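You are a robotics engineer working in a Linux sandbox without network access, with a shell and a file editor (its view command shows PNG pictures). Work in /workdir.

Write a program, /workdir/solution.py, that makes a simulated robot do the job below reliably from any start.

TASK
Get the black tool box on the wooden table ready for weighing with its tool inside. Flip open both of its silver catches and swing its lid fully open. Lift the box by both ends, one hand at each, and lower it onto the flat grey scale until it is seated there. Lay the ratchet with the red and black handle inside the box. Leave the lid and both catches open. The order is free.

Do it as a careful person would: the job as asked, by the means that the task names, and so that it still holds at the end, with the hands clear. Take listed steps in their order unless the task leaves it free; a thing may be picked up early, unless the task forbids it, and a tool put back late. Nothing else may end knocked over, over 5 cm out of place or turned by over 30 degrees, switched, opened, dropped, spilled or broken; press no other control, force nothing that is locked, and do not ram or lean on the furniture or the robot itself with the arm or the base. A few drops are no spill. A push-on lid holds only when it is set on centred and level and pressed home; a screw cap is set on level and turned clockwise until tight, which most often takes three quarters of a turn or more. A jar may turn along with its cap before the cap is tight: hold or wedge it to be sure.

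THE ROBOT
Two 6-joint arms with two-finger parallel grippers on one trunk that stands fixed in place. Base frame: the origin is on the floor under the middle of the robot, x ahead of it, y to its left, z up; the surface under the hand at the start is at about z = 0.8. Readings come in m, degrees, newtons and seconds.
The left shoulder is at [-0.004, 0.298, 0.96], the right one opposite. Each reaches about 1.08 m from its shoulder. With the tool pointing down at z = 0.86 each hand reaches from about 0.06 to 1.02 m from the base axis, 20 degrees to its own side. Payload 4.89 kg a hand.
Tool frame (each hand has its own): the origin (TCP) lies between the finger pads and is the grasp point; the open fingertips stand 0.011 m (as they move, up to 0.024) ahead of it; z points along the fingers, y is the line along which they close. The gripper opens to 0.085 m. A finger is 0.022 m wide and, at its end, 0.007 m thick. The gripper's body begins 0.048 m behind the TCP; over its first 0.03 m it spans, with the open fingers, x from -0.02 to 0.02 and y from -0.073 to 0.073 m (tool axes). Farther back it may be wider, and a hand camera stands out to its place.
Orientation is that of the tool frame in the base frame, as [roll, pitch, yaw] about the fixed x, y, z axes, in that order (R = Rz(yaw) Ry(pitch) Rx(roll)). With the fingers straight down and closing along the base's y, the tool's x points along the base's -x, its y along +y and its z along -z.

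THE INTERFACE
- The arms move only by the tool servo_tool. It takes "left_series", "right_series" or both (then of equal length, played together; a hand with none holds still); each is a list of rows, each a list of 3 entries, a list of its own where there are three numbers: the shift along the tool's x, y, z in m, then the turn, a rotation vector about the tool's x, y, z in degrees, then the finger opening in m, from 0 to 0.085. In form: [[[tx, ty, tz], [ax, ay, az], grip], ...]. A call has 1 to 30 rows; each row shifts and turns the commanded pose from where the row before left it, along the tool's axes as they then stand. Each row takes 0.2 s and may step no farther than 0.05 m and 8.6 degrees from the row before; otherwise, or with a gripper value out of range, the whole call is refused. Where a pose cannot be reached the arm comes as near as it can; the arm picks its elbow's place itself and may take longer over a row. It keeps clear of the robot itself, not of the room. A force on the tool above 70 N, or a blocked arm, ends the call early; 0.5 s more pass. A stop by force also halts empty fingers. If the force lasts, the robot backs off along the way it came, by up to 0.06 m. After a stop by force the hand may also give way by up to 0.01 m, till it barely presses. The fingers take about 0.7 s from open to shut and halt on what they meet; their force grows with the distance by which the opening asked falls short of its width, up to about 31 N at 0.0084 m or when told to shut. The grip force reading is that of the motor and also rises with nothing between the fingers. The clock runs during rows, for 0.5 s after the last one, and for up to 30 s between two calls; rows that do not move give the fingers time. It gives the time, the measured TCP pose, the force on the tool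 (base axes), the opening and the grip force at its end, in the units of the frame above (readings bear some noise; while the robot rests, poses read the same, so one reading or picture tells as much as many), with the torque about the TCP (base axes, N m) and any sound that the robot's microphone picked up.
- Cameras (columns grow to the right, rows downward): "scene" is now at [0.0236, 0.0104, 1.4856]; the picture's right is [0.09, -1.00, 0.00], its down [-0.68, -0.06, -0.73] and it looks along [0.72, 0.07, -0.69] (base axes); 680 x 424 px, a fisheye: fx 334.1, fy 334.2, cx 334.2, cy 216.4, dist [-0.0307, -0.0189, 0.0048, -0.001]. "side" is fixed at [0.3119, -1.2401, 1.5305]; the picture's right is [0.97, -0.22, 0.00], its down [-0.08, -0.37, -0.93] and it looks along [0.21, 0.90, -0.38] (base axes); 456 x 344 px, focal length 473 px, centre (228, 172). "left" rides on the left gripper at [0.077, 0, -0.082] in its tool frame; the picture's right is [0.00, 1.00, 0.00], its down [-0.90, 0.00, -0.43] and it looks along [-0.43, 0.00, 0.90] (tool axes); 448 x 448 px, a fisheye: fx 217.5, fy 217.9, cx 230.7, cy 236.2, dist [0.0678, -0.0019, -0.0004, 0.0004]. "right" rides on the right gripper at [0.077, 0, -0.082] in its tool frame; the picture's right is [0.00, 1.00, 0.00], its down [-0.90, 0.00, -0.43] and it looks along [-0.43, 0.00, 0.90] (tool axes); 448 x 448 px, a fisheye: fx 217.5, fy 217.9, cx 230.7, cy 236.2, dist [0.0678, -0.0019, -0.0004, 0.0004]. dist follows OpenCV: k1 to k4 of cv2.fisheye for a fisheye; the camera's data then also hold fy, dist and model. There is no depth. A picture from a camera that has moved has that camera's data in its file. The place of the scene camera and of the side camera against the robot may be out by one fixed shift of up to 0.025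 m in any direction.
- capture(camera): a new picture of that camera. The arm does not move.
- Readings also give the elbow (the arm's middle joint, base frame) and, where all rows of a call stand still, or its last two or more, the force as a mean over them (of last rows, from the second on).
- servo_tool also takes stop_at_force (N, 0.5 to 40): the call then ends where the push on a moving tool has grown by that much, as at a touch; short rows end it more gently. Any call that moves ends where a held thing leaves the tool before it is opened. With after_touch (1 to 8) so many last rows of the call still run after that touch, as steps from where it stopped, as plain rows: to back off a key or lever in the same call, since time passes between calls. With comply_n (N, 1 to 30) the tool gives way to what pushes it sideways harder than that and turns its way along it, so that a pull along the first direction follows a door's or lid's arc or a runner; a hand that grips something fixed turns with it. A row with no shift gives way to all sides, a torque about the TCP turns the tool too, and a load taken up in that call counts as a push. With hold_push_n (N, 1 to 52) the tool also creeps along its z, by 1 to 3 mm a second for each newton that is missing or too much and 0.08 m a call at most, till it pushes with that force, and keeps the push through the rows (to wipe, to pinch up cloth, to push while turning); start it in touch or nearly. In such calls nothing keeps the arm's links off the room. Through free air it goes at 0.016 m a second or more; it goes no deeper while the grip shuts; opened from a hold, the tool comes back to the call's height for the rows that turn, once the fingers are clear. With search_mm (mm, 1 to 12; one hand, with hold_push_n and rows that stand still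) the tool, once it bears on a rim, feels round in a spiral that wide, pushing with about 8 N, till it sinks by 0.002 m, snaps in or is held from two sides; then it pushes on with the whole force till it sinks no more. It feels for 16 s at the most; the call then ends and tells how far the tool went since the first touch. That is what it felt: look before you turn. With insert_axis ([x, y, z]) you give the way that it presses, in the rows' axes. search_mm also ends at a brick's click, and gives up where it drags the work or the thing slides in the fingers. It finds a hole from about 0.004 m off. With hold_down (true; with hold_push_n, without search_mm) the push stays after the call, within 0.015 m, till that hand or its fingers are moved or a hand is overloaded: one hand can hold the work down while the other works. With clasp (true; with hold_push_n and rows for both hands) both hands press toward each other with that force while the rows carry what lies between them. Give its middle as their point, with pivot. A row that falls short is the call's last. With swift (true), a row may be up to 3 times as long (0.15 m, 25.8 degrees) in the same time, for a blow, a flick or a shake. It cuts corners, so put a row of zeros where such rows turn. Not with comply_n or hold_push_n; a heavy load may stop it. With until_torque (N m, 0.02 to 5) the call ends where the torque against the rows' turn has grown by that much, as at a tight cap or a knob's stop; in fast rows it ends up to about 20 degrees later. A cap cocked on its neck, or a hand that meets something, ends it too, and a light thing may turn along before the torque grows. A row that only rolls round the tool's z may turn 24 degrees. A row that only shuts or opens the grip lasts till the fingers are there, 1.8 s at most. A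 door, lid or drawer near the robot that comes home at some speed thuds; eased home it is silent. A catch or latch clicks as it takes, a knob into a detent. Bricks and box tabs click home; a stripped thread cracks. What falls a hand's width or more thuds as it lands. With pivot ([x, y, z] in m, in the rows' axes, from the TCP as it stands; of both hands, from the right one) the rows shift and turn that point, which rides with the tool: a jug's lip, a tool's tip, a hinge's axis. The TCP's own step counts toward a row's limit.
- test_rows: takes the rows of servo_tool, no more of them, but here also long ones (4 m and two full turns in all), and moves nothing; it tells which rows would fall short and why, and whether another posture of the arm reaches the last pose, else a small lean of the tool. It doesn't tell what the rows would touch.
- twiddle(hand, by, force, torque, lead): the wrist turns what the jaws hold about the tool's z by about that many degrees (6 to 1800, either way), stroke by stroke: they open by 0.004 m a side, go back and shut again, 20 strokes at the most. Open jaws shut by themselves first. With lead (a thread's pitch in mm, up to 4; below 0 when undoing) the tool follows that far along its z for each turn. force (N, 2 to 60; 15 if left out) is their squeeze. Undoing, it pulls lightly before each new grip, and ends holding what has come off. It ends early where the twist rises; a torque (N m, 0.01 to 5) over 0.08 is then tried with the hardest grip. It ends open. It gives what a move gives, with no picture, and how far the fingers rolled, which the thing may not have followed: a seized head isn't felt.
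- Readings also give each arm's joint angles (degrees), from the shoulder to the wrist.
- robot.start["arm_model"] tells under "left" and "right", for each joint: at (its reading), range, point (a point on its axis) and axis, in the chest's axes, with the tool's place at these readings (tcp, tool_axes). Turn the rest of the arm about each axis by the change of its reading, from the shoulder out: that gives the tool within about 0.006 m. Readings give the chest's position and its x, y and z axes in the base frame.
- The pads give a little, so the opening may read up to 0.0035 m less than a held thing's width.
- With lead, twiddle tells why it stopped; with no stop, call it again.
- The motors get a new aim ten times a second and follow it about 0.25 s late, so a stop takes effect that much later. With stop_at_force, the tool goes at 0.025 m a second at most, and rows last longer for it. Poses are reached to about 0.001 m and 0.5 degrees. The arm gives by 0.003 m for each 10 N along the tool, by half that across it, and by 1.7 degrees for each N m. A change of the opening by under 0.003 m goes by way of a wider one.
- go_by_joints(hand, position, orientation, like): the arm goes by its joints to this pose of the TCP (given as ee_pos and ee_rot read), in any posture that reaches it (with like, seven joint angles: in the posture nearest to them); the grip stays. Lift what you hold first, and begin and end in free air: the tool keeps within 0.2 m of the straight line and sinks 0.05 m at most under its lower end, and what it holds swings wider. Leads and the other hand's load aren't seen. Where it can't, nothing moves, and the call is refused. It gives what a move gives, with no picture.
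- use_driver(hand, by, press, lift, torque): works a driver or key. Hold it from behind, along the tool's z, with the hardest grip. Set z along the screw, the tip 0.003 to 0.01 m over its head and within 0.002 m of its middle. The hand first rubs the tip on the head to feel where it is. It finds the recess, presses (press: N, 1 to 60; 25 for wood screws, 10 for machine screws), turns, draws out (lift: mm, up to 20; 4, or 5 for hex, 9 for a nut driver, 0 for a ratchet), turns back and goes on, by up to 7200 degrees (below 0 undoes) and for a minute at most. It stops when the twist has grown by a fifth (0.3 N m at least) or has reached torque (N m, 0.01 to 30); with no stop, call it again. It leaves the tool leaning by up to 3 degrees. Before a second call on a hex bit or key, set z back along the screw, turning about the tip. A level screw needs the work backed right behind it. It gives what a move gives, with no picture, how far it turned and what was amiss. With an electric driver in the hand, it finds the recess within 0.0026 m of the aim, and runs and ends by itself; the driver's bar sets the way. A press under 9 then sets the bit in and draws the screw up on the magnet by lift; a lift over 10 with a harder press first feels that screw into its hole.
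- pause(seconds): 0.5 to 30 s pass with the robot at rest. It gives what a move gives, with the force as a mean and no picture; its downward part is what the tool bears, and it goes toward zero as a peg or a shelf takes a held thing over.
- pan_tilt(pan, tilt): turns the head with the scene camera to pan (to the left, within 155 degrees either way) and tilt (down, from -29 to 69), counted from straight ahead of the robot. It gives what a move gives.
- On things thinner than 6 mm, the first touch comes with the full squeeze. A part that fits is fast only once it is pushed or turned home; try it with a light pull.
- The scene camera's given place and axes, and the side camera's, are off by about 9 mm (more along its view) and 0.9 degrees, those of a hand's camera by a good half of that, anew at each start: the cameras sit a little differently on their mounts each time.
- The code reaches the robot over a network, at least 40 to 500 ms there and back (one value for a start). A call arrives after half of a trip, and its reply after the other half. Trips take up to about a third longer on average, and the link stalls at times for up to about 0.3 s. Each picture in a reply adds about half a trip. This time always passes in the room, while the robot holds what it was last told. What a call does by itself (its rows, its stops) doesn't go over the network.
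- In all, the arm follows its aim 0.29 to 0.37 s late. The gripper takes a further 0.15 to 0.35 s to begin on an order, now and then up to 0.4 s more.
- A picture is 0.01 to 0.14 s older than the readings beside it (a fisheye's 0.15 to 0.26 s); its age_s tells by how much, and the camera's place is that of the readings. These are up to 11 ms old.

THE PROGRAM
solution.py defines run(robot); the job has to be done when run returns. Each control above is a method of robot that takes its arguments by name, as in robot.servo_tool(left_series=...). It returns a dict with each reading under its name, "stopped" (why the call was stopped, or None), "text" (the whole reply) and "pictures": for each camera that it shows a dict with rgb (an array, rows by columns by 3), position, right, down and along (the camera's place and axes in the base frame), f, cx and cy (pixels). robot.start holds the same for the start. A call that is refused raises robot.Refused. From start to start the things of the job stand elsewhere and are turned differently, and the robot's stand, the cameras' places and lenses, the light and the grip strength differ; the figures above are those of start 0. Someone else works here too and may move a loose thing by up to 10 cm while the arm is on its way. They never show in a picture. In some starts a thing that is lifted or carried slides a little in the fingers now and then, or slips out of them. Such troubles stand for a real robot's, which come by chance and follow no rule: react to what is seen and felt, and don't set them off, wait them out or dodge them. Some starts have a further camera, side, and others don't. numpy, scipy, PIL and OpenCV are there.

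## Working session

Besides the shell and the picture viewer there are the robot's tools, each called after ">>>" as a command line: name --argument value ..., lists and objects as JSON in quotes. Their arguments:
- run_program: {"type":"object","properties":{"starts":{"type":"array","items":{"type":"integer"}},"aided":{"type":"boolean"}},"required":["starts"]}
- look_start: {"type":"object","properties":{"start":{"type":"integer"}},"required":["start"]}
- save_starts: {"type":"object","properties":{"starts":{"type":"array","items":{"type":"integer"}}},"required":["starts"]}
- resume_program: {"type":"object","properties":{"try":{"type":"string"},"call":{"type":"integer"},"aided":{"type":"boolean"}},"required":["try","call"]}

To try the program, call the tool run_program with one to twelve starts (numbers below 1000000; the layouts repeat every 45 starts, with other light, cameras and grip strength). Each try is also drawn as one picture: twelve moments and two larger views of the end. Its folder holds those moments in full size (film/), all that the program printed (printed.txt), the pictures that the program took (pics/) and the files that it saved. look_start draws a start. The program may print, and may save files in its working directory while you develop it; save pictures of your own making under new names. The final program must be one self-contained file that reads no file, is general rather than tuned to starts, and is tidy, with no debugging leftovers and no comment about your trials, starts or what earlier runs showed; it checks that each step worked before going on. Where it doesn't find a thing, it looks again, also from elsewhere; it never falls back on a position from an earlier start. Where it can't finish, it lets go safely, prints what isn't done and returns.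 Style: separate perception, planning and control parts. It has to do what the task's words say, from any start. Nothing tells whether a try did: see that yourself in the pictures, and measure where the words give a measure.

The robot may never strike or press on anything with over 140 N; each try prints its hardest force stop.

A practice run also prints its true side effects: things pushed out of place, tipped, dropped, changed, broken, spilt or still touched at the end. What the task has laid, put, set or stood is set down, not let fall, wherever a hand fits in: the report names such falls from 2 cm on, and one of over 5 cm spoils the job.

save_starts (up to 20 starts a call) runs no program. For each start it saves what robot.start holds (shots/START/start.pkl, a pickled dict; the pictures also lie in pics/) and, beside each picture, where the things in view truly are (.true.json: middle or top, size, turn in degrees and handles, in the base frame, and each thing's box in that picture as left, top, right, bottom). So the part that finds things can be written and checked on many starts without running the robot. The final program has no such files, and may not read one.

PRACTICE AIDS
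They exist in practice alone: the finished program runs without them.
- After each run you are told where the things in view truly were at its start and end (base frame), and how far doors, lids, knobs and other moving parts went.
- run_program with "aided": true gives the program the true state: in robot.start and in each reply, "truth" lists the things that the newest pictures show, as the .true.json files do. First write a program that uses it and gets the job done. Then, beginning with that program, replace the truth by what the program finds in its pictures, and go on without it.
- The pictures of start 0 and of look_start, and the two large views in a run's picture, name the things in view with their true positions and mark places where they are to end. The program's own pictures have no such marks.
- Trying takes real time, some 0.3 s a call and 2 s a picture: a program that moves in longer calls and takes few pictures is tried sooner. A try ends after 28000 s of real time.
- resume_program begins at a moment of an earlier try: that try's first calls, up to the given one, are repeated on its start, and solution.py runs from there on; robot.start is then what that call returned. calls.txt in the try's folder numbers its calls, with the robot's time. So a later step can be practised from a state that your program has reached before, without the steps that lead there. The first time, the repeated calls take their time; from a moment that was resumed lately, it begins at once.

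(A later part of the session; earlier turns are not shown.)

View /workdir/runs/044_start1125/film/09_293s.png

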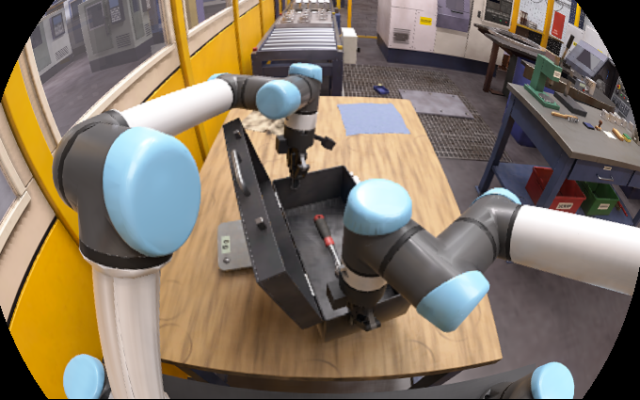

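```bash
cd /workdir; cat src/p4_job.py
```

```text
# =============================================================================
# The job
# =============================================================================

class Job:
    """Looks, plans and works step by step, and starts afresh after each setback."""

    SETBACKS = 12

    def __init__(self, robot):
        arms = {hand: Arm(hand, robot.start) for hand in HANDS}
        self.world = World()
        self.hands = Hands(robot, arms)
        self.skills = Skills(self.hands)
        self.eyes = Eyes(robot, self.world)
        self.planner = Planner(arms)
        self.first_pictures = robot.start["pictures"]
        self.knows_front = False
        self.has_laid = False
        self.returns = 0            # carries that were turned back because of the scale

    # ---- moving through free air

    def travel(self, hand, goal, opening, load=None):
        hands, world = self.hands, self.world
        room = Room(self.planner.surroundings(world, () if load is None else ["ratchet"]),
                    other_arm=hands.spheres(self.planner.other(hand)), load=load, table=world.table,
                    floor=TABLE_Z + (0.18 if load is None else 0.02))
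        path = self.planner.travel(hand, hands.aims[hand], goal, max(opening, hands.openings[hand]), room)
        if path is None:
            raise Setback(f"the {hand} arm has no free way")
        if load is not None:
            return hands.go({hand: path[1:]}, step=0.025, turn=5.0, rest=4)
        hands.openings[hand] = opening
        hands.go({hand: path[1:]}, rest=4)
        hands.tare(hand)

    def park(self, *hands):
        away = [hand for hand in hands if apart(self.hands.tool(hand), self.planner.parks[hand])[0] > 0.02]
        self.bring({hand: self.planner.parks[hand] for hand in away}, FULL_OPENING)

    def bring(self, goals, opening):
        """Takes the hands to their goals one after the other, in whichever order is free."""
        waiting = list(goals)
        if len(waiting) == 2:
            try:
                self.travel(waiting[0], goals[waiting[0]], opening)
                waiting.pop(0)
            except Setback:
                waiting.reverse()
        for hand in waiting:
            self.travel(hand, goals[hand], opening)

    def reach(self, choice, frame, opening):
        """Parks the other hand and brings the chosen one to where its way begins."""
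        if choice.hand is None:
            raise Setback("the next step is out of reach")
        self.park(self.planner.other(choice.hand))
        self.travel(choice.hand, frame @ choice.tools[0], opening)

    # ---- looking

    def views(self, *cameras):
        return self.eyes.views(cameras, self.hands.bulk())

    def turn_head(self, target):
        self.hands.turn_head(target)
        self.eyes.head_turned()

    def views_of(self, target, hand, count=1):
        """Views of a place from the hand, each from another side."""
        views, poses = [], []
        self.park(self.planner.other(hand))
        for _ in range(count):
            tool = self.planner.lookout(self.world, hand, target, poses)
            if tool is None:
                break
            self.travel(hand, tool, FULL_OPENING)
            poses.append(tool)
            views += self.views(hand)
        return views

    def find_table_and_box(self):
        views = self.eyes.views(CAMERAS, self.hands.bulk(), self.first_pictures) if self.first_pictures else []
        self.first_pictures = None
        for heading in (0, -45, 45, None):
            has_table = views and (self.knows_front or self.eyes.search_table(views))
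            if has_table and self.eyes.search_box(views):
                return
            if heading is not None:
                self.park(*HANDS)
                self.turn_head(apply(flat_pose(0.0, 0.0, heading), 0.8 * X))
                views = self.views(*CAMERAS)
        raise Setback("the tool box is not to be seen")

    def study_box(self):
        """Close views that calibrate the hands' cameras and show which side is the front."""
        views = []
        for hand in HANDS:
            fresh = self.views_of(apply(self.world.box, BOX_TOP * Z), hand, 2)
            if fresh and not self.eyes.follow_box(fresh):
                raise Setback("the tool box is not where it was")
            views += fresh
        self.knows_front = self.eyes.tell_front(views)
        if not self.knows_front:
            raise Setback("the box's front cannot be told from its back")
        return views

    def survey(self):
        """Finds all things anew."""
        world, eyes = self.world, self.eyes
        close = []
        if not self.knows_front:
            self.find_table_and_box()
            close = self.study_box()
        self.park(*HANDS)
        self.turn_head(world.box[:3, 3] * (0.8, 0.8, 1))
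        views = self.views(*CAMERAS)
        if not (eyes.follow_box(views) if close else eyes.search_box(views)):
            self.find_table_and_box()
        views += close
        spots = [world.box[:3, 3], *apply(world.table, patch((0.3, 0.22), (2, 2)))]
        while not (eyes.search_scale(views) and eyes.search_ratchet(views)):
            if not spots:
                raise Setback("the scale or the ratchet is not to be seen")
            spot = spots.pop(0)
            views += self.views_of(spot, HANDS[int(spot[1] < 0)])
        self.park(*HANDS)
        eyes.chart_bare_wood(views)
        world.on_scale = world.on_scale and self.is_seated()

    def is_seated(self):
        return np.linalg.norm((self.world.box - self.world.scale)[:2, 3]) < 0.036

    def covers_button(self):
        return FOOTPRINT.placed(self.world.box).distance(apply(self.world.scale, TARE)) < 0

    def glance(self, *cameras):
        """Refines the box's pose; it has to be about where the step was planned for."""
        before, views = self.world.box, self.views(*cameras)
        found = self.eyes.follow_box(views)
        if not found and len(cameras) < len(CAMERAS):
            views += self.views(*(camera for camera in CAMERAS if camera not in cameras))
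            found = self.eyes.follow_box(views)
        if not found or self.has_moved(before, self.world.box):
            raise Setback("the tool box has been moved")
        return views

    @staticmethod
    def has_moved(before, after):
        distance, turn = apart(before, after)
        return distance > 0.015 or turn > 6

    # ---- the steps

    def open_box(self):
        world = self.world
        for side in sorted({1, -1} - world.open_catches):
            choice = self.planner.catch(world, side)
            self.reach(choice, world.box, 0.0)
            self.glance(choice.hand)
            self.skills.flip_catch(choice.hand, world.box @ choice.tools)
            world.open_catches |= {side}
        choice = self.planner.lid(world)
        self.reach(choice, world.box, BAR_OPENING)
        self.glance(choice.hand)
        self.eyes.box_touched()
        self.skills.open_lid(choice.hand, world.box @ choice.tools)
        world.lid = LID_OPEN
        self.glance(choice.hand, "scene")

    def aim_at_ratchet(self, hand):
        before, views = self.world.ratchet, self.views(hand)
        if not self.eyes.search_ratchet(views, before):
            self.planner.mishaps.append((hand, self.hands.tool(hand)))
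            raise Setback("the ratchet is not where it was")
        return not self.has_moved(before, self.world.ratchet)

    def drag_ratchet(self, choice):
        self.reach(choice, self.world.ratchet, LOOKING_OPENING)
        if not self.aim_at_ratchet(choice.hand):
            raise Setback("the ratchet has been moved")
        self.skills.drag(choice.hand, self.world.ratchet @ choice.tools)

    def put_ratchet_in(self):
        world, hands = self.world, self.hands
        for _ in range(3):
            choice = self.planner.ratchet(world)
            self.reach(choice, world.ratchet, LOOKING_OPENING)
            hand, hold = choice.hand, choice.tools[1]
            if self.aim_at_ratchet(hand):
                hands.go({hand: [shifted(world.ratchet @ hold, 0.05 * Z)]}, step=0.02, rest=3, touch=7)
                if self.aim_at_ratchet(hand):
                    break
                hands.go({hand: [shifted(hands.aims[hand], 0.1 * Z)]})
        else:
            raise Setback("the ratchet does not stay in its place")
        self.skills.pick(hand, world.ratchet @ hold)
        laying = self.planner.lay(world, hand, hold)
        self.travel(hand, world.box @ laying.tools[0], 0.0, ratchet_spheres(hold))
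        if not self.skills.holds_ratchet(hand):
            raise Setback("the ratchet has left the fingers")
        self.glance(hand, "scene")
        self.skills.lay(hand, world.box @ laying.tools)
        world.ratchet, world.ratchet_inside, self.has_laid = world.box @ laying.goal, True, True
        if not (self.eyes.search_ratchet(self.views(hand), world.ratchet) and world.ratchet_inside):
            raise Setback("the ratchet is not to be seen in the box")

    def scale_has_moved(self, views, box):
        before = self.world.scale
        return not self.eyes.search_scale(views, box) or self.has_moved(before, self.world.scale)

    def carry(self, step):
        world, pinch = self.world, bool(self.world.lid)

        def goal():
            return world.scale @ step.goal if step.onto_scale else step.goal

        plan = self.planner.carry(world, goal())
        if plan.holds is None:
            raise Setback("the carry is out of reach")
        self.bring({hand: world.box @ plan.holds[hand][0] for hand in HANDS}, WALL_OPENING if pinch else FULL_OPENING)
        if self.scale_has_moved(self.glance(*CAMERAS), world.box):
            raise Setback("the scale has been moved")
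        self.eyes.box_touched()
        porter = Porter(self.hands, world.box, plan.holds, pinch)
        porter.take()
        way = route(world.box, goal(), plan.slides)
        trouble = self.slide(porter, way) if plan.slides else self.bear(porter, way, step.onto_scale)
        heights = porter.lower() - TABLE_Z
        over_scale = not stays_off(porter.box, SCALE, world.scale, 0.0)
        self.eyes.box_carried(raised(porter.box, TABLE_Z + over_scale * SCALE_TOP))
        porter.leave()
        world.on_scale = step.onto_scale and not trouble and heights.min() > 0.3 * SCALE_TOP
        if trouble or world.on_scale != step.onto_scale:
            raise Setback(trouble or "the box has not come to rest on the scale")
        self.glance(*CAMERAS)

    @staticmethod
    def slide(porter, way):
        """Slides the held box along its way; gives what went wrong, if anything."""
        for station in way[1:]:
            if not (porter.shift(station, 0.008) and porter.clasps()):
                return "the box does not slide freely"
        return None

    def bear(self, porter, way, watch_scale):
        """Takes the held box along its way to just above the goal; gives what went wrong, if anything."""
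        stations = [shifted(way[0], 0.02 * Z), *way[1:-1], shifted(way[-1], 0.012 * Z)]
        for index, station in enumerate(stations):
            level = 1 < index < len(stations) - 1
            borne = porter.shift(station, 0.012 if level else 0.005) and porter.bears()
            if not borne and index < len(stations) - 1:
                return "the box is not borne by both hands"
            if watch_scale and level and self.returns < 2 and self.scale_has_moved(self.views("scene"), station):
                self.returns += 1
                for earlier in stations[index - 1:0:-1]:
                    porter.shift(earlier)
                return "the scale has been moved"
        return None

    # ---- the whole

    def let_go(self):
        """Opens the fingers a little and draws both hands up out of the way."""
        hands = self.hands
        for hand in HANDS:
            if self.skills.holds_ratchet(hand) and hands.load(hand) < 4:
                hands.move({hand: [raised(hands.aims[hand], TABLE_Z + 0.02)]}, step=0.005, touch=4)
            if 0.002 < hands.width(hand) < BAR_OPENING - 0.002:
                hands.grip(BAR_OPENING + 0.005, hand)
        for hand in HANDS:
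            if hands.tool(hand)[2, 3] < TABLE_Z + HOVER:
                self.planner.mishaps.append((hand, hands.tool(hand)))
                hands.move({hand: [raised(hands.aims[hand], TABLE_Z + HOVER + 0.022)]}, step=0.02, rest=2, touch=12)

    def undone(self):
        world = self.world
        parts = {"both catches open": len(world.open_catches) == 2, "the lid open": world.lid > 0,
                 "the ratchet in the box": world.ratchet_inside, "the box on the scale": world.on_scale}
        return [part for part, done in parts.items() if not done]

    def work(self):
        """Does what is left to do, or clears the way for it; tells whether there was a way."""
        dragging = self.planner.drag(self.world)
        if dragging.hand:
            self.drag_ratchet(dragging)
            return True
        if self.world.ratchet_inside and not self.has_laid and self.planner.ratchet(self.world).hand:
            self.put_ratchet_in()
        steps = plan_steps(self.planner, self.world)
        for step in steps:
            if step.kind == "open":
                self.open_box()
            elif step.kind == "ratchet":
                self.put_ratchet_in()
            else:
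                self.carry(step)
        return bool(steps)

    def run(self):
        for _ in range(self.SETBACKS):
            try:
                self.survey()
                if not self.undone():
                    print("The open box stands on the scale with the ratchet in it.")
                    if self.covers_button():
                        print("It lies over the scale's button.")
                    return
                if not self.work():
                    print("No safe way to go on was found within the arms' reach.")
                    break
            except Setback as setback:
                print(f"Setback: {setback}.")
                if isinstance(setback, Stuck):
                    self.world.open_catches = frozenset()
                self.let_go()
        print("Not done: " + ", ".join(self.undone() or ["the last check"]) + ".")


def run(robot):
    Job(robot).run()
```

```bash
cd /workdir; grep -l "leant" runs/*/printed.txt runs/*/trace.txt runs/*/calls.txt 2>/dev/null | head -30; echo; grep -h "leant" runs/0[1-4]*/trace.txt | cut -c1-250 | head -20; echo; for d in runs/0[2-4]*; do [ -f $d/trace.txt ] && awk -v d=$d '/^Porter.take/{c=0;on=1;next} on{c++; if(c==3){n=split($0,a," "); s=""; for(i=1;i<=n;i++) if(a[i]~/^w0/) s=s" "a[i]; if (s !~ /0\.08/) print d, s; on=0}}' $d/trace.txt; done | awk '{if (substr($2,2)+0>0.006 || substr($3,2)+0>0.006) print}'
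```

```text
runs/004_start6/printed.txt
runs/013_start5/printed.txt
runs/014_start5/printed.txt
runs/028_start117/printed.txt
runs/044_start1125/printed.txt
runs/013_start5/trace.txt
runs/028_start117/trace.txt
runs/044_start1125/trace.txt

  #46 t159 n11 l [ 0.923 -0.09   0.913] F[-0.1  0.   0.2] M[-0.01  0.    0.03] w0.0452 r [ 0.536 -0.006  0.907] F[ 0.   0.  -0.3] M[ 0.    0.   -0.01] w0.0450 ['the right forearm leant on something, up to 17 N']
  #95 t272 n12 l [0.683 0.403 0.951] F[  4.9   2.  -11.4] M[ 0.05 -0.03 -0.13] w0.0044 r [0.321 0.242 0.951] F[ -4.9  -1.5 -10.5] M[-0.12 -0.13  0.13] w0.0042 ['the left forearm leant on something, up to 6 N']
  #118 t320 n1 l [0.715 0.316 0.929] F[-0.4 -0.1 -2. ] M[0.   0.02 0.02] w0.0452 r [0.391 0.085 0.923] F[ 0.2  0.1 -0.9] M[ 0.03 -0.02  0.04] w0.0449 ['the left forearm leant on something, up to 9 N']

runs/025_start101  w0.0088 w0.0039
runs/025_start107  w0.0092 w0.0095
runs/028_start109  w0.0092 w0.0038
runs/028_start109  w0.0087 w0.0091
runs/028_start113  w0.0092 w0.0090
runs/028_start114  w0.0088 w0.0038
runs/028_start118  w0.0090 w0.0093
runs/032_start103  w0.0086 w0.0039
runs/032_start109  w0.0092 w0.0038
runs/032_start109  w0.0149 w0.0040
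runs/032_start117  w0.0151 w0.0153
runs/034_start109  w0.0156 w0.0041
runs/044_start1007  w0.0088 w0.0086
runs/044_start1064  w0.0095 w0.0041
runs/044_start1125  w0.0087 w0.0039
```

```bash
cd /workdir; ls runs/044_start1125/pics | tail -20; python3 - <<'E'
from PIL import Image
import glob
fs=['runs/044_start1125/film/10_304s.png']+sorted(glob.glob('runs/044_start1125/pics/*.png'))[-14:-3]
print(fs)
E
```

```text
131_scene.json
131_scene.png
133_scene.json
133_scene.png
135_scene.json
135_scene.png
137_scene.json
137_scene.png
149_scene.json
149_scene.png
150_left.json
150_left.png
151_right.json
151_right.png
155_scene.json
155_scene.png
156_left.json
156_left.png
157_right.json
157_right.png
['runs/044_start1125/film/10_304s.png', 'runs/044_start1125/pics/118_right.png', 'runs/044_start1125/pics/121_scene.png', 'runs/044_start1125/pics/122_left.png', 'runs/044_start1125/pics/123_right.png', 'runs/044_start1125/pics/131_scene.png', 'runs/044_start1125/pics/133_scene.png', 'runs/044_start1125/pics/135_scene.png', 'runs/044_start1125/pics/137_scene.png', 'runs/044_start1125/pics/149_scene.png', 'runs/044_start1125/pics/150_left.png', 'runs/044_start1125/pics/151_right.png']
```

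```bash
cd /workdir; cat src/p0_common.py | sed -n 1,415p
```

```text
"""Open a tool box, lay a ratchet in it and set it on a scale with both hands.

The file has five parts: shapes and geometry, perception, planning, control
and the job itself. Poses are 4 x 4 matrices in the base frame, lengths are
metres and angles are degrees unless a name or a comment says otherwise.
"""
import functools
import itertools
from dataclasses import dataclass, replace

import cv2
import numpy as np
from scipy.spatial.transform import Rotation

# =============================================================================
# Shapes and geometry
# =============================================================================

HANDS = ("left", "right")
X, Y, Z = np.eye(3)

TABLE_Z = 0.8
TABLE_HALF = (0.65, 0.45)       # the fence runs along the table's +y edge
FENCE_GAP = 0.133               # from that edge to the fence's panels
POST_GAP = 0.110                # and to its posts
POSTS = (-0.45, 0.38)           # where these stand along the edge

# Box frame: origin under the middle of its floor, catches toward -x.
BOX_HALF = (0.1, 0.2)
BOX_RIM = 0.12
BOX_TOP = 0.163
BOX_WALL = 0.004
BOX_WEIGHT = 22.0
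HINGE = np.array([0.102, 0.0, 0.121])
LID_OPEN = 105.0
LID_BAR = np.array([-0.128, 0.0, 0.141])
OPEN_BALANCE = 0.043            # x of the open box's centre of mass

# Scale frame: origin on the table under its middle.
SCALE_HALF = (0.085, 0.11)
SCALE_TOP = 0.018
TARE = np.array([0.055, -0.086, SCALE_TOP])
TARE_RADIUS = 0.010

# Ratchet frame: origin on the table under its middle, head toward +x.
RATCHET_HALF = (0.1, 0.017)
RATCHET_TOP = 0.032
RATCHET_GRIP = 0.035            # x of the place where it balances
RATCHET_WEIGHT = 2.3

FULL_OPENING = 0.085
ROW_LENGTH = 0.045
ROW_TURN = 8.0


class Setback(Exception):
    """A step did not work out; the job looks again and goes on from there."""


class Stuck(Setback):
    """The lid is still held by a catch."""


def unit(v):
    v = np.asarray(v, float)
    return v / np.linalg.norm(v, axis=-1, keepdims=True)


def pose(place=(0.0, 0.0, 0.0), turn=np.eye(3)):
    """Poses from places (..., 3) and rotations (..., 3, 3)."""
    place, turn = np.asarray(place, float), np.asarray(turn, float)
    out = np.zeros(np.broadcast_shapes(place.shape[:-1], turn.shape[:-2]) + (4, 4))
    out[..., :3, :3], out[..., :3, 3], out[..., 3, 3] = turn, place, 1.0
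    return out


def about(axis, angle):
    """Rotations by one or many angles about an axis."""
    angle = np.radians(np.asarray(angle, float))
    turns = Rotation.from_rotvec(angle.reshape(-1, 1) * unit(axis)).as_matrix()
    return turns.reshape(angle.shape + (3, 3))


def aimed(z_axis, x_hint):
    """Rotations with the given z axis and their x axis nearest to the hint."""
    z_axis, x_hint = np.broadcast_arrays(unit(z_axis), np.asarray(x_hint, float))
    y_axis = unit(np.cross(z_axis, x_hint))
    return np.stack([np.cross(y_axis, z_axis), y_axis, z_axis], -1)


def flat_pose(x, y, yaw, z=TABLE_Z):
    return pose(np.stack(np.broadcast_arrays(x, y, z), -1), about(Z, yaw))


def yaw_of(frame):
    return np.degrees(np.arctan2(frame[..., 1, 0], frame[..., 0, 0]))


def wrapped(angle):
    return (angle + 180.0) % 360.0 - 180.0


def inverse(frame):
    back = np.swapaxes(frame[..., :3, :3], -1, -2)
    return pose(-(back @ frame[..., :3, 3:])[..., 0], back)


def apply(frame, points):
    """Points (..., n, 3) or one point (3,), taken out of frames (..., 4, 4)."""
    points = np.asarray(points, float)
    if points.ndim == 1:
        return frame[..., :3, :3] @ points + frame[..., :3, 3]
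    return points @ np.swapaxes(frame[..., :3, :3], -1, -2) + frame[..., None, :3, 3]


def shifted(frame, by):
    """The frame moved by a vector given in the axes of its parent."""
    return pose(frame[..., :3, 3] + by, frame[..., :3, :3])


def raised(tool, height):
    """The tool moved straight up or down to this height."""
    return shifted(tool, (height - tool[..., 2:3, 3]) * Z)


def backed(tool, by):
    """The tool drawn back along its fingers."""
    return shifted(tool, -by * tool[..., :3, 2])


def apart(a, b):
    """Distance and angle between two poses."""
    turn = Rotation.from_matrix(a[:3, :3].T @ b[:3, :3]).magnitude()
    return np.linalg.norm(a[:3, 3] - b[:3, 3]), np.degrees(turn)


def between(a, b, shares):
    """Poses on the straight way from a to b."""
    shares = np.asarray(shares, float)[:, None]
    turn = Rotation.from_matrix(a[:3, :3].T @ b[:3, :3]).as_rotvec()
    return pose(a[:3, 3] + shares * (b[:3, 3] - a[:3, 3]),
                a[:3, :3] @ Rotation.from_rotvec(shares * turn).as_matrix())


def steps_between(a, b, length, angle):
    distance, turn = apart(a, b)
    return max(1, int(np.ceil(max(distance / length, turn / angle))))


def filled(waypoints, length=0.025, angle=8.0):
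    """The waypoints with poses added so that no step is longer than given."""
    out = [waypoints[0][None]]
    for a, b in zip(waypoints, waypoints[1:]):
        count = steps_between(a, b, length, angle)
        out.append(between(a, b, np.arange(1, count + 1) / count))
    return np.concatenate(out)


def swung(angle):
    """What turns the shut lid to this angle, in the box frame."""
    turn = about(Y, angle)
    return pose(HINGE - turn @ HINGE, turn)


def lattice(xs, ys, z=0.0):
    return np.stack(np.broadcast_arrays(*np.meshgrid(xs, ys), z), -1).reshape(-1, 3)


def patch(half, count):
    """Points that cover a level rectangle."""
    return lattice(np.linspace(-half[0], half[0], count[0]), np.linspace(-half[1], half[1], count[1]))


def border(half, count):
    """Points along the sides of a level rectangle."""
    points = patch(half, count)
    return points[(np.abs(points[:, :2]) > np.asarray(half) - 1e-9).any(1)]


@dataclass
class Block:
    """A cuboid: the pose of its middle and its half sizes."""
    frame: np.ndarray
    half: np.ndarray

    @classmethod
    def spanning(cls, xs, ys, zs):
        ends = np.array([xs, ys, zs], float)
        return cls(pose(ends.mean(1)), np.abs(ends[:, 1] - ends[:, 0]) / 2)

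    def placed(self, frame):
        return Block(frame @ self.frame, self.half)

    def distance(self, points):
        """Signed distance of points from the surface."""
        over = np.abs(apply(inverse(self.frame), points)) - self.half
        x, y, z = over[..., 0], over[..., 1], over[..., 2]
        outside = np.sqrt(np.maximum(x, 0) ** 2 + np.maximum(y, 0) ** 2 + np.maximum(z, 0) ** 2)
        return outside + np.minimum(np.maximum(np.maximum(x, y), z), 0)

    def hides(self, eye, points, inset=0.002):
        """Whether the block lies between the eye and each point."""
        into = inverse(self.frame)
        start = apply(into, eye)
        way = apply(into, points) - start + 1e-9
        half = np.maximum(self.half - inset, 1e-4)
        low, high = (-half - start) / way, (half - start) / way
        enter, leave = np.minimum(low, high).max(-1), np.maximum(low, high).min(-1)
        return (enter < leave) & (enter < 1) & (leave > 0)

    def surface_points(self, spacing=0.04):
        axes = [np.linspace(-h, h, max(2, int(np.ceil(2 * h / spacing)) + 1)) for h in self.half]
        grid = np.stack(np.meshgrid(*axes), -1).reshape(-1, 3)
        return apply(self.frame, grid[(np.abs(grid) > self.half - 1e-9).any(1)])


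def slab(half, zs):
    return Block.spanning((-half[0], half[0]), (-half[1], half[1]), zs)


BODY = slab(BOX_HALF, (0.0, BOX_RIM))
LID = slab(BOX_HALF, (BOX_RIM, BOX_TOP))
SHUT_BOX = slab(BOX_HALF, (0.0, BOX_TOP))
FOOTPRINT = slab(BOX_HALF, (-1.0, 1.0))
LID_HANDLE = Block.spanning((-0.134, -0.1), (-0.05, 0.05), (0.135, 0.147))
LID_KEEPERS = Block.spanning((-0.116, -0.1), (-0.126, 0.126), (0.123, 0.136))
SCALE = slab(SCALE_HALF, (0.0, SCALE_TOP))
RATCHET = slab(RATCHET_HALF, (0.0, RATCHET_TOP))


def catch_block(side, is_open):
    ys, zs = ((0.11, 0.184), (0.07, 0.113)) if is_open else ((0.108, 0.139), (0.08, 0.153))
    return Block.spanning((-0.133, -0.1), side * np.array(ys), zs)


def wall_blocks():
    """The floor and the four walls of the box's body, by name."""
    (dx, dy), zs = BOX_HALF, (0.0, BOX_RIM)
    return {
        "floor": slab(BOX_HALF, (0.0, BOX_WALL)),
        "front": Block.spanning((-dx, BOX_WALL - dx), (-dy, dy), zs),
        "back": Block.spanning((dx - BOX_WALL, dx), (-dy, dy), zs),
        "end+1": Block.spanning((-dx, dx), (dy - BOX_WALL, dy), zs),
        "end-1": Block.spanning((-dx, dx), (-dy, BOX_WALL - dy), zs),
    }


def stays_off(boxes, block, frame, room):
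    """For poses of the box, whether its footprint keeps this far from a thing on the table."""
    points = apply(inverse(boxes) @ frame, patch(block.half, (9, 9)))
    return FOOTPRINT.distance(points).min(-1) > room


@dataclass
class World:
    """What is known of the things: their poses and how far the job has come."""
    table: np.ndarray = None
    box: np.ndarray = None
    scale: np.ndarray = None
    ratchet: np.ndarray = None
    open_catches: frozenset = frozenset()
    lid: float = 0.0
    ratchet_inside: bool = False
    on_scale: bool = False
    bare: object = None         # tells for points whether the table is bare there

    def opened(self):
        return replace(self, lid=LID_OPEN, open_catches=frozenset((1, -1)))

    def box_blocks(self, without=()):
        """The parts of the box by which things may bump, in the box frame."""
        parts = wall_blocks() | {"keepers": LID_KEEPERS.placed(swung(self.lid))} if self.lid else {"body": BODY}
        parts["lid"] = LID.placed(swung(self.lid))
        parts["handle"] = LID_HANDLE.placed(swung(self.lid))
        for side in (1, -1):
            parts[f"catch{side:+d}"] = catch_block(side, side in self.open_catches)
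        return [block for name, block in parts.items() if name not in without]

    def fence_blocks(self):
        if self.table is None:
            return []
        edge, zs = TABLE_HALF[1], (-0.8, 2.0)
        blocks = [Block.spanning((-3, 3), (edge + FENCE_GAP, 2), zs)]
        blocks += [Block.spanning((x - 0.05, x + 0.05), (edge + POST_GAP, 2), zs) for x in POSTS]
        return [block.placed(self.table) for block in blocks]

    def loose_blocks(self, without=()):
        """The scale and the ratchet, in the base frame."""
        things = (("scale", SCALE, self.scale), ("ratchet", RATCHET, self.ratchet))
        return [block.placed(frame) for name, block, frame in things
                if frame is not None and name not in without]


def fingertip(opening):
    """How far the fingertips stand ahead of the TCP at this opening."""
    return np.sqrt(0.057 ** 2 - (opening / 2 - 0.006) ** 2) - 0.0328


def hand_spheres(opening):
    """Spheres (x, y, z, radius, room wanted) that fill a hand; its camera comes last."""
    half, tip = opening / 2, fingertip(opening)
    finger = [(x, half + 0.0035, tip - back, 0.004, 0.001)
              for x in (-0.007, 0.007) for back in (0.004, 0.019, 0.034)]
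    finger += [(0.0, half + 0.012, tip - 0.038, 0.011, 0.002)]
    finger += [(x, half + 0.009, tip - 0.047, 0.008, 0.002) for x in (-0.012, 0.012)]
    finger += [(x, half + 0.023, tip - 0.054, 0.011, 0.003) for x in (-0.009, 0.009)]
    finger += [(0.0, 0.053 + 0.16 * half, -0.064 - 0.5 * half, 0.015, 0.004),
               (0.0, 0.018, -0.075, 0.023, 0.004)]
    spheres = finger + [(x, -y, z, radius, room) for x, y, z, radius, room in finger]
    spheres += [(0.0, 0.0, z, 0.041, 0.006) for z in (-0.115, -0.15, -0.195)]
    spheres += [(-0.038, 0.0, -0.093, 0.016, 0.002)]
    spheres += [(0.05, 0.0, -0.11, 0.02, 0.006), (0.082, 0.0, -0.093, 0.028, 0.006)]
    return np.array(spheres)


class Arm:
    """Closed-form kinematics of one arm (elbow up, wrist unflipped) and its bulk."""

    LINK_RADII = np.array([0.06] * 3 + [0.052] * 4 + [0.062] * 3 + [0.044] * 6 + [0.045] * 6)
    LINK_ROOM = 0.01

    def __init__(self, hand, reading):
        model = reading["arm_model"][hand]
        points, axes = np.array(model["point"]), np.array(model["axis"])
        normal = unit(axes[1])

        def across(a, b):
            return np.linalg.norm(np.cross(b - a, normal))

        self.hand = hand
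        self.side = 1 if hand == "left" else -1
        self.shoulder = points[0] + reading["chest position"]
        self.upper = across(points[1], points[3])
        self.fore = across(points[3], points[4])
        self.offset = abs((points[5] - points[0]) @ normal)
        self.wrist = (points[6] - points[5]) @ axes[5] * self.side
        self.tool = np.linalg.norm(model["tcp"] - points[5] - self.side * self.wrist * axes[5])
        self.limits = np.array(model["range"])[[0, 1, 3, 4, 5, 6]]
        self.limits[4] = (20.0, 160.0)

    def _plane(self, heading):
        zero = np.zeros_like(heading)
        return (np.stack([np.cos(heading), np.sin(heading), zero], -1),
                np.stack([-np.sin(heading), np.cos(heading), zero], -1))

    def joints(self, tool):
        """Joint angles for tool poses, and the slack (m) left to reach and joint ends."""
        fingers = tool[..., :3, 2]
        centre = tool[..., :3, 3] - self.tool * fingers - self.shoulder
        radius = np.hypot(centre[..., 0], centre[..., 1])
        heading = np.arctan2(centre[..., 1], centre[..., 0])
        heading = heading + self.side * np.arcsin(np.minimum(self.offset / (radius + 1e-9), 1))
        ahead, normal = self._plane(heading)
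        bend = np.arccos(np.clip(-self.side * (fingers * normal).sum(-1), -1, 1))
        pitch = np.arctan2(-(fingers * ahead).sum(-1), -fingers[..., 2])
        out = (centre * ahead).sum(-1) - self.wrist * np.cos(pitch)
        up = centre[..., 2] + self.wrist * np.sin(pitch)
        span = np.hypot(out, up)
        elbow = np.arccos(np.clip((span ** 2 - self.upper ** 2 - self.fore ** 2)
                                  / (2 * self.upper * self.fore), -1, 1))
        lean = np.arctan2(out, up) - np.arctan2(self.fore * np.sin(elbow),
                                                self.upper + self.fore * np.cos(elbow))
        axis = np.cos(pitch)[..., None] * ahead - np.sin(pitch)[..., None] * Z
        roll = np.arctan2(-self.side * (axis * tool[..., :3, 1]).sum(-1),
                          -(axis * tool[..., :3, 0]).sum(-1))
        angles = np.degrees(np.stack(
            [-self.side * heading, lean, elbow, lean + elbow - pitch, bend, roll], -1))
        to_ends = np.minimum(angles - self.limits[:, 0], self.limits[:, 1] - angles).min(-1)
        slack = np.minimum(self.upper + self.fore - 0.008 - span, 0.003 * (to_ends - 5))
        return angles, np.minimum(slack, radius - self.offset - 0.04)

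    def _skeleton(self, angles):
        q = np.radians(angles)
        ahead, normal = self._plane(-self.side * q[..., 0])
        q = q[..., None]
        lean, reach = q[..., 1, :], q[..., 1, :] + q[..., 2, :]
        pitch = reach - q[..., 3, :]
        elbow = self.shoulder + self.upper * (np.sin(lean) * ahead + np.cos(lean) * Z)
        wrist = elbow + self.fore * (np.sin(reach) * ahead + np.cos(reach) * Z)
        axis = np.cos(pitch) * ahead - np.sin(pitch) * Z
        inward = -self.side * normal
        fingers = (-np.sin(q[..., 4, :]) * (np.sin(pitch) * ahead + np.cos(pitch) * Z)
                   + np.cos(q[..., 4, :]) * inward)
        return elbow, wrist, inward, axis, fingers

    def tool_pose(self, angles):
        _, wrist, inward, axis, fingers = self._skeleton(angles)
        roll = np.radians(angles[..., 5:6])
        x_axis = -np.cos(roll) * axis + self.side * np.sin(roll) * np.cross(fingers, axis)
        place = wrist + self.offset * inward + self.wrist * axis + self.tool * fingers
        return pose(place, aimed(fingers, x_axis))

    def spheres(self, tool, opening, angles=None):
        """Centres (..., n, 3), radii and wanted room of spheres that fill the arm."""
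        if angles is None:
            angles = self.joints(tool)[0]
        elbow, wrist, inward, axis, fingers = self._skeleton(angles)
        root = self.shoulder + 0 * elbow
        corner = wrist + self.offset * inward
        links = [root - 0.1 * Z, root, root + 0.15 * inward]
        links += [root + 0.138 * inward + s * (elbow - root) for s in (0.2, 0.4, 0.6, 0.8)]
        links += [elbow + s * inward for s in (0.15, 0.08, 0.01)]
        links += [elbow + 0.007 * inward + s * (wrist - elbow) for s in (0.2, 0.38, 0.55, 0.7, 0.85, 1.07)]
        links += [wrist - 0.018 * inward, wrist + 0.055 * inward, corner - 0.015 * axis,
                  corner + 0.05 * axis, corner + self.wrist * axis - 0.02 * fingers,
                  corner + self.wrist * axis + 0.02 * fingers]
        hand = hand_spheres(opening)
        centres = np.concatenate([np.stack(links, -2), apply(tool, hand[:, :3])], -2)
        room = np.concatenate([np.full(len(links), self.LINK_ROOM), hand[:, 4]])
        return centres, np.concatenate([self.LINK_RADII, hand[:, 3]]), room


def tool_of(reading, hand):
    turn = Rotation.from_euler("xyz", reading[hand + "_ee_rot"], degrees=True)
    return pose(reading[hand + "_ee_pos"], turn.as_matrix())
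```

View /workdir/runs/044_start1125/pics/137_scene.png

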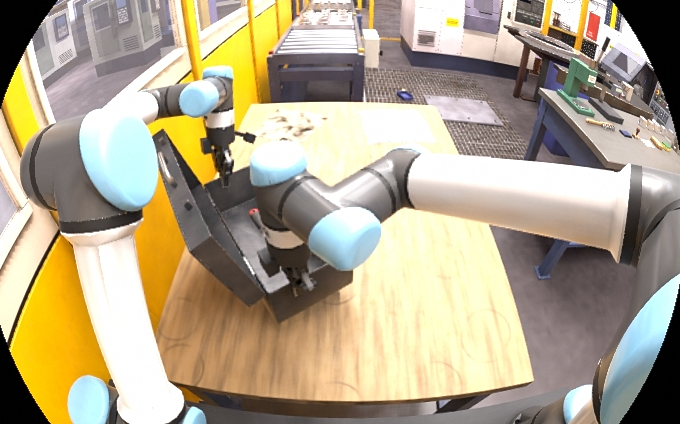

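```bash
cd /workdir; cat lib.py | head -80; sed -n 110,125p runs/044_start1125/calls.txt | cut -c1-300; ls shots/1125; cat runs/044_start1125/pics/150_left.json; grep -n "def surroundings" -A25 src/p2_planning.py; grep -n "^class Room" -A70 src/p2_planning.py
```

```text
import glob,sys,time,pickle,json
exec(''.join(open(f).read() for f in sorted(glob.glob('/workdir/src/p*.py'))))
from tr import truth,start
np.set_printoptions(precision=4,suppress=True,linewidth=200)
def bulk_of(r,arms):
    cs=[];rs=[]
    for h in HANDS:
        c,ra,_=arms[h].spheres(tool_of(r,h),min(r[h+'_width'],0.085)); cs.append(c); rs.append(ra)
    return np.concatenate(cs),np.concatenate(rs)
def tframe(T,n):
    t=T[n]; return flat_pose(t['centre'][0],t['centre'][1],t['yaw'])
def err(a,b,mod=360):
    if a is None: return '      None      '
    d=a[:2,3]-b[:2,3]; return '%5.1f %5.1f %5.1f'%(d[0]*1000,d[1]*1000,(yaw_of(a)-yaw_of(b)+mod/2)%mod-mod/2)
def show_classes(v):
    c=v.classes; im=c[...,WOOD,None]*[60,140,200]+c[...,GREY,None]*[200,200,200]+c[...,DARK,None]*[120,0,0]+c[...,RED,None]*[0,0,255]+c[...,YELLOW,None]*[0,255,255]
    im=im*v.open[...,None]+(1-v.open[...,None])*(0.5*v.rgb[...,::-1]+[0,60,0])
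    return np.clip(im,0,255).astype(np.uint8)
def tile(ims,cols):
    h=max(i.shape[0] for i in ims); ims=[np.pad(i,((0,h-i.shape[0]),(0,0),(0,0))) for i in ims]
    rows=[np.hstack(ims[i:i+cols]) for i in range(0,len(ims),cols)]; w=max(r.shape[1] for r in rows)
    return np.vstack([np.pad(r,((0,0),(0,w-r.shape[1]),(0,0))) for r in rows])
def true_world(s):
    T=truth(s); t=pickle.load(open('/workdir/tables.pkl','rb'))[s]
    t=flat_pose(round(t[0,3]/0.05)*0.05,round(t[1,3]/0.05)*0.05,round(yaw_of(t)/90)*90)
    return World(t,tframe(T,'tool box'),tframe(T,'parts scale'),tframe(T,'ratchet'))
def ls(t):
    z=t[:3,2]; return '%3.0f,%3.0f'%(np.degrees(np.arctan2(z[0],-z[2])),np.degrees(np.arcsin(z[1])))
def cs(c,k=1): return '%s %4.1f %s'%(c.hand[0],c.cost,ls(c.tools[k])) if c.hand else '      --      '
def carry_s(c,w): return '%4.1f L%s R%s turn %4.0f'%(c.cost,ls(c.holds['left'][1]),ls(c.holds['right'][1]),wrapped(yaw_of(c.route[-1])-yaw_of(w.box))) if c.holds else '             --                 '
def why(P,hand,tools,opening,room,top=3,label=None):
    """tools (V,K,4,4): print binding constraint of best ways"""
    arm=P.arms[hand]; ang,sl=arm.joints(tools); re=sl/0.02; e=P.ease(hand,tools,opening,room); tot=np.minimum(re,e).min(1)
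    for v in np.argsort(-tot)[:top]:
        k=np.minimum(re,e)[v].argmin(); msg='reach %.1f@%d ease %.1f@%d'%(re[v].min(),re[v].argmin(),e[v].min(),e[v].argmin())
        k=e[v].argmin(); c,ra,wa=arm.spheres(tools[v,k],opening); best=(9,)
        for i,b in enumerate(room.blocks):
            g=(b.distance(c)-ra-wa)/(2*wa); g[:3]=9; best=min(best,(g.min(),'blk%d'%i,int(g.argmin())))
        for i,b in enumerate(room.riding):
            fr=room.frames if room.frames.ndim==2 else room.frames[k]
            g=(b.placed(fr).distance(c)-ra-wa)/(2*wa); g[:3]=9; best=min(best,(g.min(),'ride%d'%i,int(g.argmin())))
        g=(c[:,2]-0.8-ra-wa)/(2*wa); g[:3]=9; best=min(best,(g.min(),'floor',int(g.argmin())))
        print('   ',hand,v,label[v] if label is not None else '',msg,'%.1f %s sph%d'%best,ang[v,re[v].argmin()].round())
def fake_bare(w):
    def bare(p):
        loc=apply(inverse(w.table),p)
        return on_table(w.table,p,0.0)&~((loc[...,0]>0.33)&(loc[...,1]>-0.42))|(slab((0.11,0.21),(-1,1)).placed(w.box).distance(p)<0)
    return bare
def describe(P,w,steps):
    out=[]
    for st in steps:
        if st.kind=='open':
            c=[P.catch(w,1),P.catch(w,-1)]; w=replace(w,open_catches=frozenset((1,-1))); l=P.lid(w); w=replace(w,lid=LID_OPEN)
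            bar=apply(l.tools[-3],(0,0,0.007))-HINGE; ang=np.degrees(np.arctan2(bar[2],-bar[0]))-5
            out.append('open[%.1f %.1f %.1f@%.0f]'%(c[0].cost,c[1].cost,l.cost,ang))
        elif st.kind=='ratchet':
            c=P.ratchet(w); out.append('rat[%.1f]'%c.cost); w=replace(w,ratchet_inside=True,ratchet=w.box@c.goal)
        else:
            st=replace(st,goal=w.scale@st.goal) if st.onto_scale else st
            c=P.carry(w,st.goal); 
            kind='pinch' if w.lid else 'SLIDE' if c.slides else 'clasp'
            out.append('%s[%.1f %s→%s%.2f,%.2f,%.0f]'%(kind,c.cost,('L%s R%s'%(ls(c.holds['left'][1]),ls(c.holds['right'][1]))).replace(' ','') if c.holds else '','S ' if st.onto_scale else '',*st.goal[:2,3],yaw_of(st.goal)))
            w=replace(w,ratchet=st.goal@inverse(w.box)@w.ratchet if w.ratchet_inside else w.ratchet,box=st.goal)
    return ' '.join(out)
MOUNT=pose((0.077,0,-0.082),np.column_stack([(0,1,0),unit((-0.9,0,-0.43)),unit((-0.43,0,0.9))]))
def view_of(path,opening=0.048,wood=USUAL_WOOD,bulk=None):
    p=json.load(open(path+'.json')); p['rgb']=cv2.imread(path+'.png')[:,:,::-1].copy(); cam=path.split('_')[-1]
    if bulk is None:
        if cam in HANDS:
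            eye=pose(p['position'],np.column_stack([p['right'],p['down'],p['along']])); tool=eye@inverse(MOUNT); h=hand_spheres(opening); bulk=(apply(tool,h[:,:3]),h[:,3])
        else: bulk=(np.zeros((1,3)),np.array([0.01]))
    return View(cam,p,bulk,wood)
def ortho(v,frame,z,xr,yr,res=0.0005,cls=False):
    xs,ys=np.arange(*xr,res),np.arange(*yr,res)[::-1]
    pts=apply(frame,lattice(xs,ys,z)).reshape(len(ys),len(xs),3)
    im=show_classes(v).astype(np.float32) if cls else v.rgb[...,::-1].copy()
    return np.clip(v.sample(im,v.pixels(pts)),0,255).astype(np.uint8)
def top_view(w,title='',boxes=(),px=230):
    im=np.full((int(1.9*px),int(1.85*px),3),255,np.uint8)
    def P(p): p=np.asarray(p); return np.stack([(0.7-p[...,1])*px,(1.7-p[...,0])*px],-1).astype(np.int32)
110 304.0 s capture
111 306.6 s servo_tool
112 308.2 s servo_tool
113 309.8 s servo_tool
114 311.4 s servo_tool
115 313.0 s servo_tool
116 314.6 s servo_tool
117 316.2 s servo_tool
118 320.1 s servo_tool
119 321.1 s servo_tool
120 323.9 s servo_tool
121 324.1 s capture
122 324.3 s capture
123 324.6 s capture
124 330.4 s servo_tool
125 335.6 s servo_tool
pics
start.pkl
{"position": [0.7768, 0.252, 1.1058], "right": [-0.7792, -0.6033, 0.17], "down": [-0.419, 0.703, 0.5746], "along": [-0.4662, 0.3765, -0.8005], "f": 217.5, "cx": 230.7, "cy": 236.2, "fy": 217.9, "dist": [0.0678, -0.0019, -0.0004, 0.0004], "model": "fisheye", "age_s": 0.222}302:    def surroundings(world, without=()):
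303-        parts = [] if "box" in without or world.box is None else world.box_blocks(without)
304-        return HEAD + world.fence_blocks() + world.loose_blocks(without) + [part.placed(world.box) for part in parts]
305-
306-    def reach_ease(self, hand, tools):
307-        return self.arms[hand].joints(tools)[1] / 0.02
308-
309-    def ease(self, hand, tools, opening, room, angles=None, extra=0.0):
310-        """For each pose: 1 or more where it is comfortable, 0 where it is just possible."""
311-        centres, radii, wanted = self.arms[hand].spheres(tools, opening, angles)
312-        links = len(Arm.LINK_RADII)
313-        if room.load is not None:
314-            centres = np.concatenate([centres, apply(tools, room.load[:, :3])], -2)
315-            radii, wanted = np.append(radii, room.load[:, 3]), np.append(wanted, room.load[:, 4])
316-        moving = centres[..., 3:, :]
317-        gaps = np.full(moving.shape[:-1], np.inf)
318-        for block in room.blocks:
319-            gaps = np.minimum(gaps, block.distance(moving))
320-        local = apply(inverse(room.frames), moving) if room.riding else None
321-        for block in room.riding:
322-            gaps = np.minimum(gaps, block.distance(local))
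323-        floors = np.where(np.arange(3, len(radii)) < links, TABLE_Z, room.floor)
324-        gaps = np.minimum(gaps - np.asarray(extra)[..., None], moving[..., 2] - floors)
325-        ease = ((gaps - radii[3:] - wanted[3:]) / (2 * wanted[3:])).min(-1)
326-        arms = gap_between((centres[..., links - 3:, :], radii[links - 3:]), (centres[..., :7, :], radii[:7]))
327-        if room.other_arm is not None:
274:class Room:
275-    """What an arm has to keep clear of. Riding blocks are given in frames of their own."""
276-    blocks: list
277-    riding: list = ()
278-    frames: np.ndarray = None
279-    other_arm: tuple = None
280-    floor: float = TABLE_Z
281-    load: np.ndarray = None     # spheres in the tool's frame
282-    table: np.ndarray = None    # a load stays above it
283-
284-
285-class Planner:
286-    """Chooses how each step is done, by reach and by clearance."""
287-
288-    def __init__(self, arms):
289-        self.arms = arms
290-        self.parks = {hand: pose((0.3, 0.27 * arm.side, 1.26), DOWN) for hand, arm in arms.items()}
291-        self.parked = {hand: arm.spheres(self.parks[hand], FULL_OPENING) for hand, arm in arms.items()}
292-        self.catch_ways = {side: catch_ways(side) for side in (1, -1)}
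293-        self.lid_ways = [lid_ways(release) for release in (LID_OPEN - 1.5, 95.0, 86.0)]
294-        self.ratchet_ways, self.beds = ratchet_ways(), ratchet_beds()
295-        self.mishaps = []
296-
297-    @staticmethod
298-    def other(hand):
299-        return HANDS[hand == "left"]
300-
301-    @staticmethod
302-    def surroundings(world, without=()):
303-        parts = [] if "box" in without or world.box is None else world.box_blocks(without)
304-        return HEAD + world.fence_blocks() + world.loose_blocks(without) + [part.placed(world.box) for part in parts]
305-
306-    def reach_ease(self, hand, tools):
307-        return self.arms[hand].joints(tools)[1] / 0.02
308-
309-    def ease(self, hand, tools, opening, room, angles=None, extra=0.0):
310-        """For each pose: 1 or more where it is comfortable, 0 where it is just possible."""
311-        centres, radii, wanted = self.arms[hand].spheres(tools, opening, angles)
312-        links = len(Arm.LINK_RADII)
313-        if room.load is not None:
314-            centres = np.concatenate([centres, apply(tools, room.load[:, :3])], -2)
315-            radii, wanted = np.append(radii, room.load[:, 3]), np.append(wanted, room.load[:, 4])
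316-        moving = centres[..., 3:, :]
317-        gaps = np.full(moving.shape[:-1], np.inf)
318-        for block in room.blocks:
319-            gaps = np.minimum(gaps, block.distance(moving))
320-        local = apply(inverse(room.frames), moving) if room.riding else None
321-        for block in room.riding:
322-            gaps = np.minimum(gaps, block.distance(local))
323-        floors = np.where(np.arange(3, len(radii)) < links, TABLE_Z, room.floor)
324-        gaps = np.minimum(gaps - np.asarray(extra)[..., None], moving[..., 2] - floors)
325-        ease = ((gaps - radii[3:] - wanted[3:]) / (2 * wanted[3:])).min(-1)
326-        arms = gap_between((centres[..., links - 3:, :], radii[links - 3:]), (centres[..., :7, :], radii[:7]))
327-        if room.other_arm is not None:
328-            arms = np.minimum(arms, gap_between((centres, radii), room.other_arm))
329-        return np.minimum(ease, (arms - 0.025) / 0.04)
330-
331-    def doubts(self, hand, tools):
332-        """What speaks against ways that pass a pose at which this hand has failed before."""
333-        misses = [inverse(tool) @ tools for own, tool in self.mishaps if own == hand]
334-        return sum(0.5 * ((np.linalg.norm(miss[..., :3, 3], axis=-1) < 0.07)
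335-                          & (np.trace(miss, axis1=-2, axis2=-1) > 3.98)).any(1) for miss in misses)
336-
337-    def ranked(self, hand, tools, costs, opening, room, count=1):
338-        """The best few (cost, index) among ways given in the base frame."""
339-        bounds = costs + strain(self.reach_ease(hand, tools).min(1)) + self.doubts(hand, tools)
340-        order = np.argsort(bounds)[:np.isfinite(bounds).sum()]
341-        found = []
342-        for start in range(0, len(order), 12):
343-            some = order[start:start + 12]
344-            if len(found) >= count and found[count - 1][0] <= bounds[some[0]]:
```

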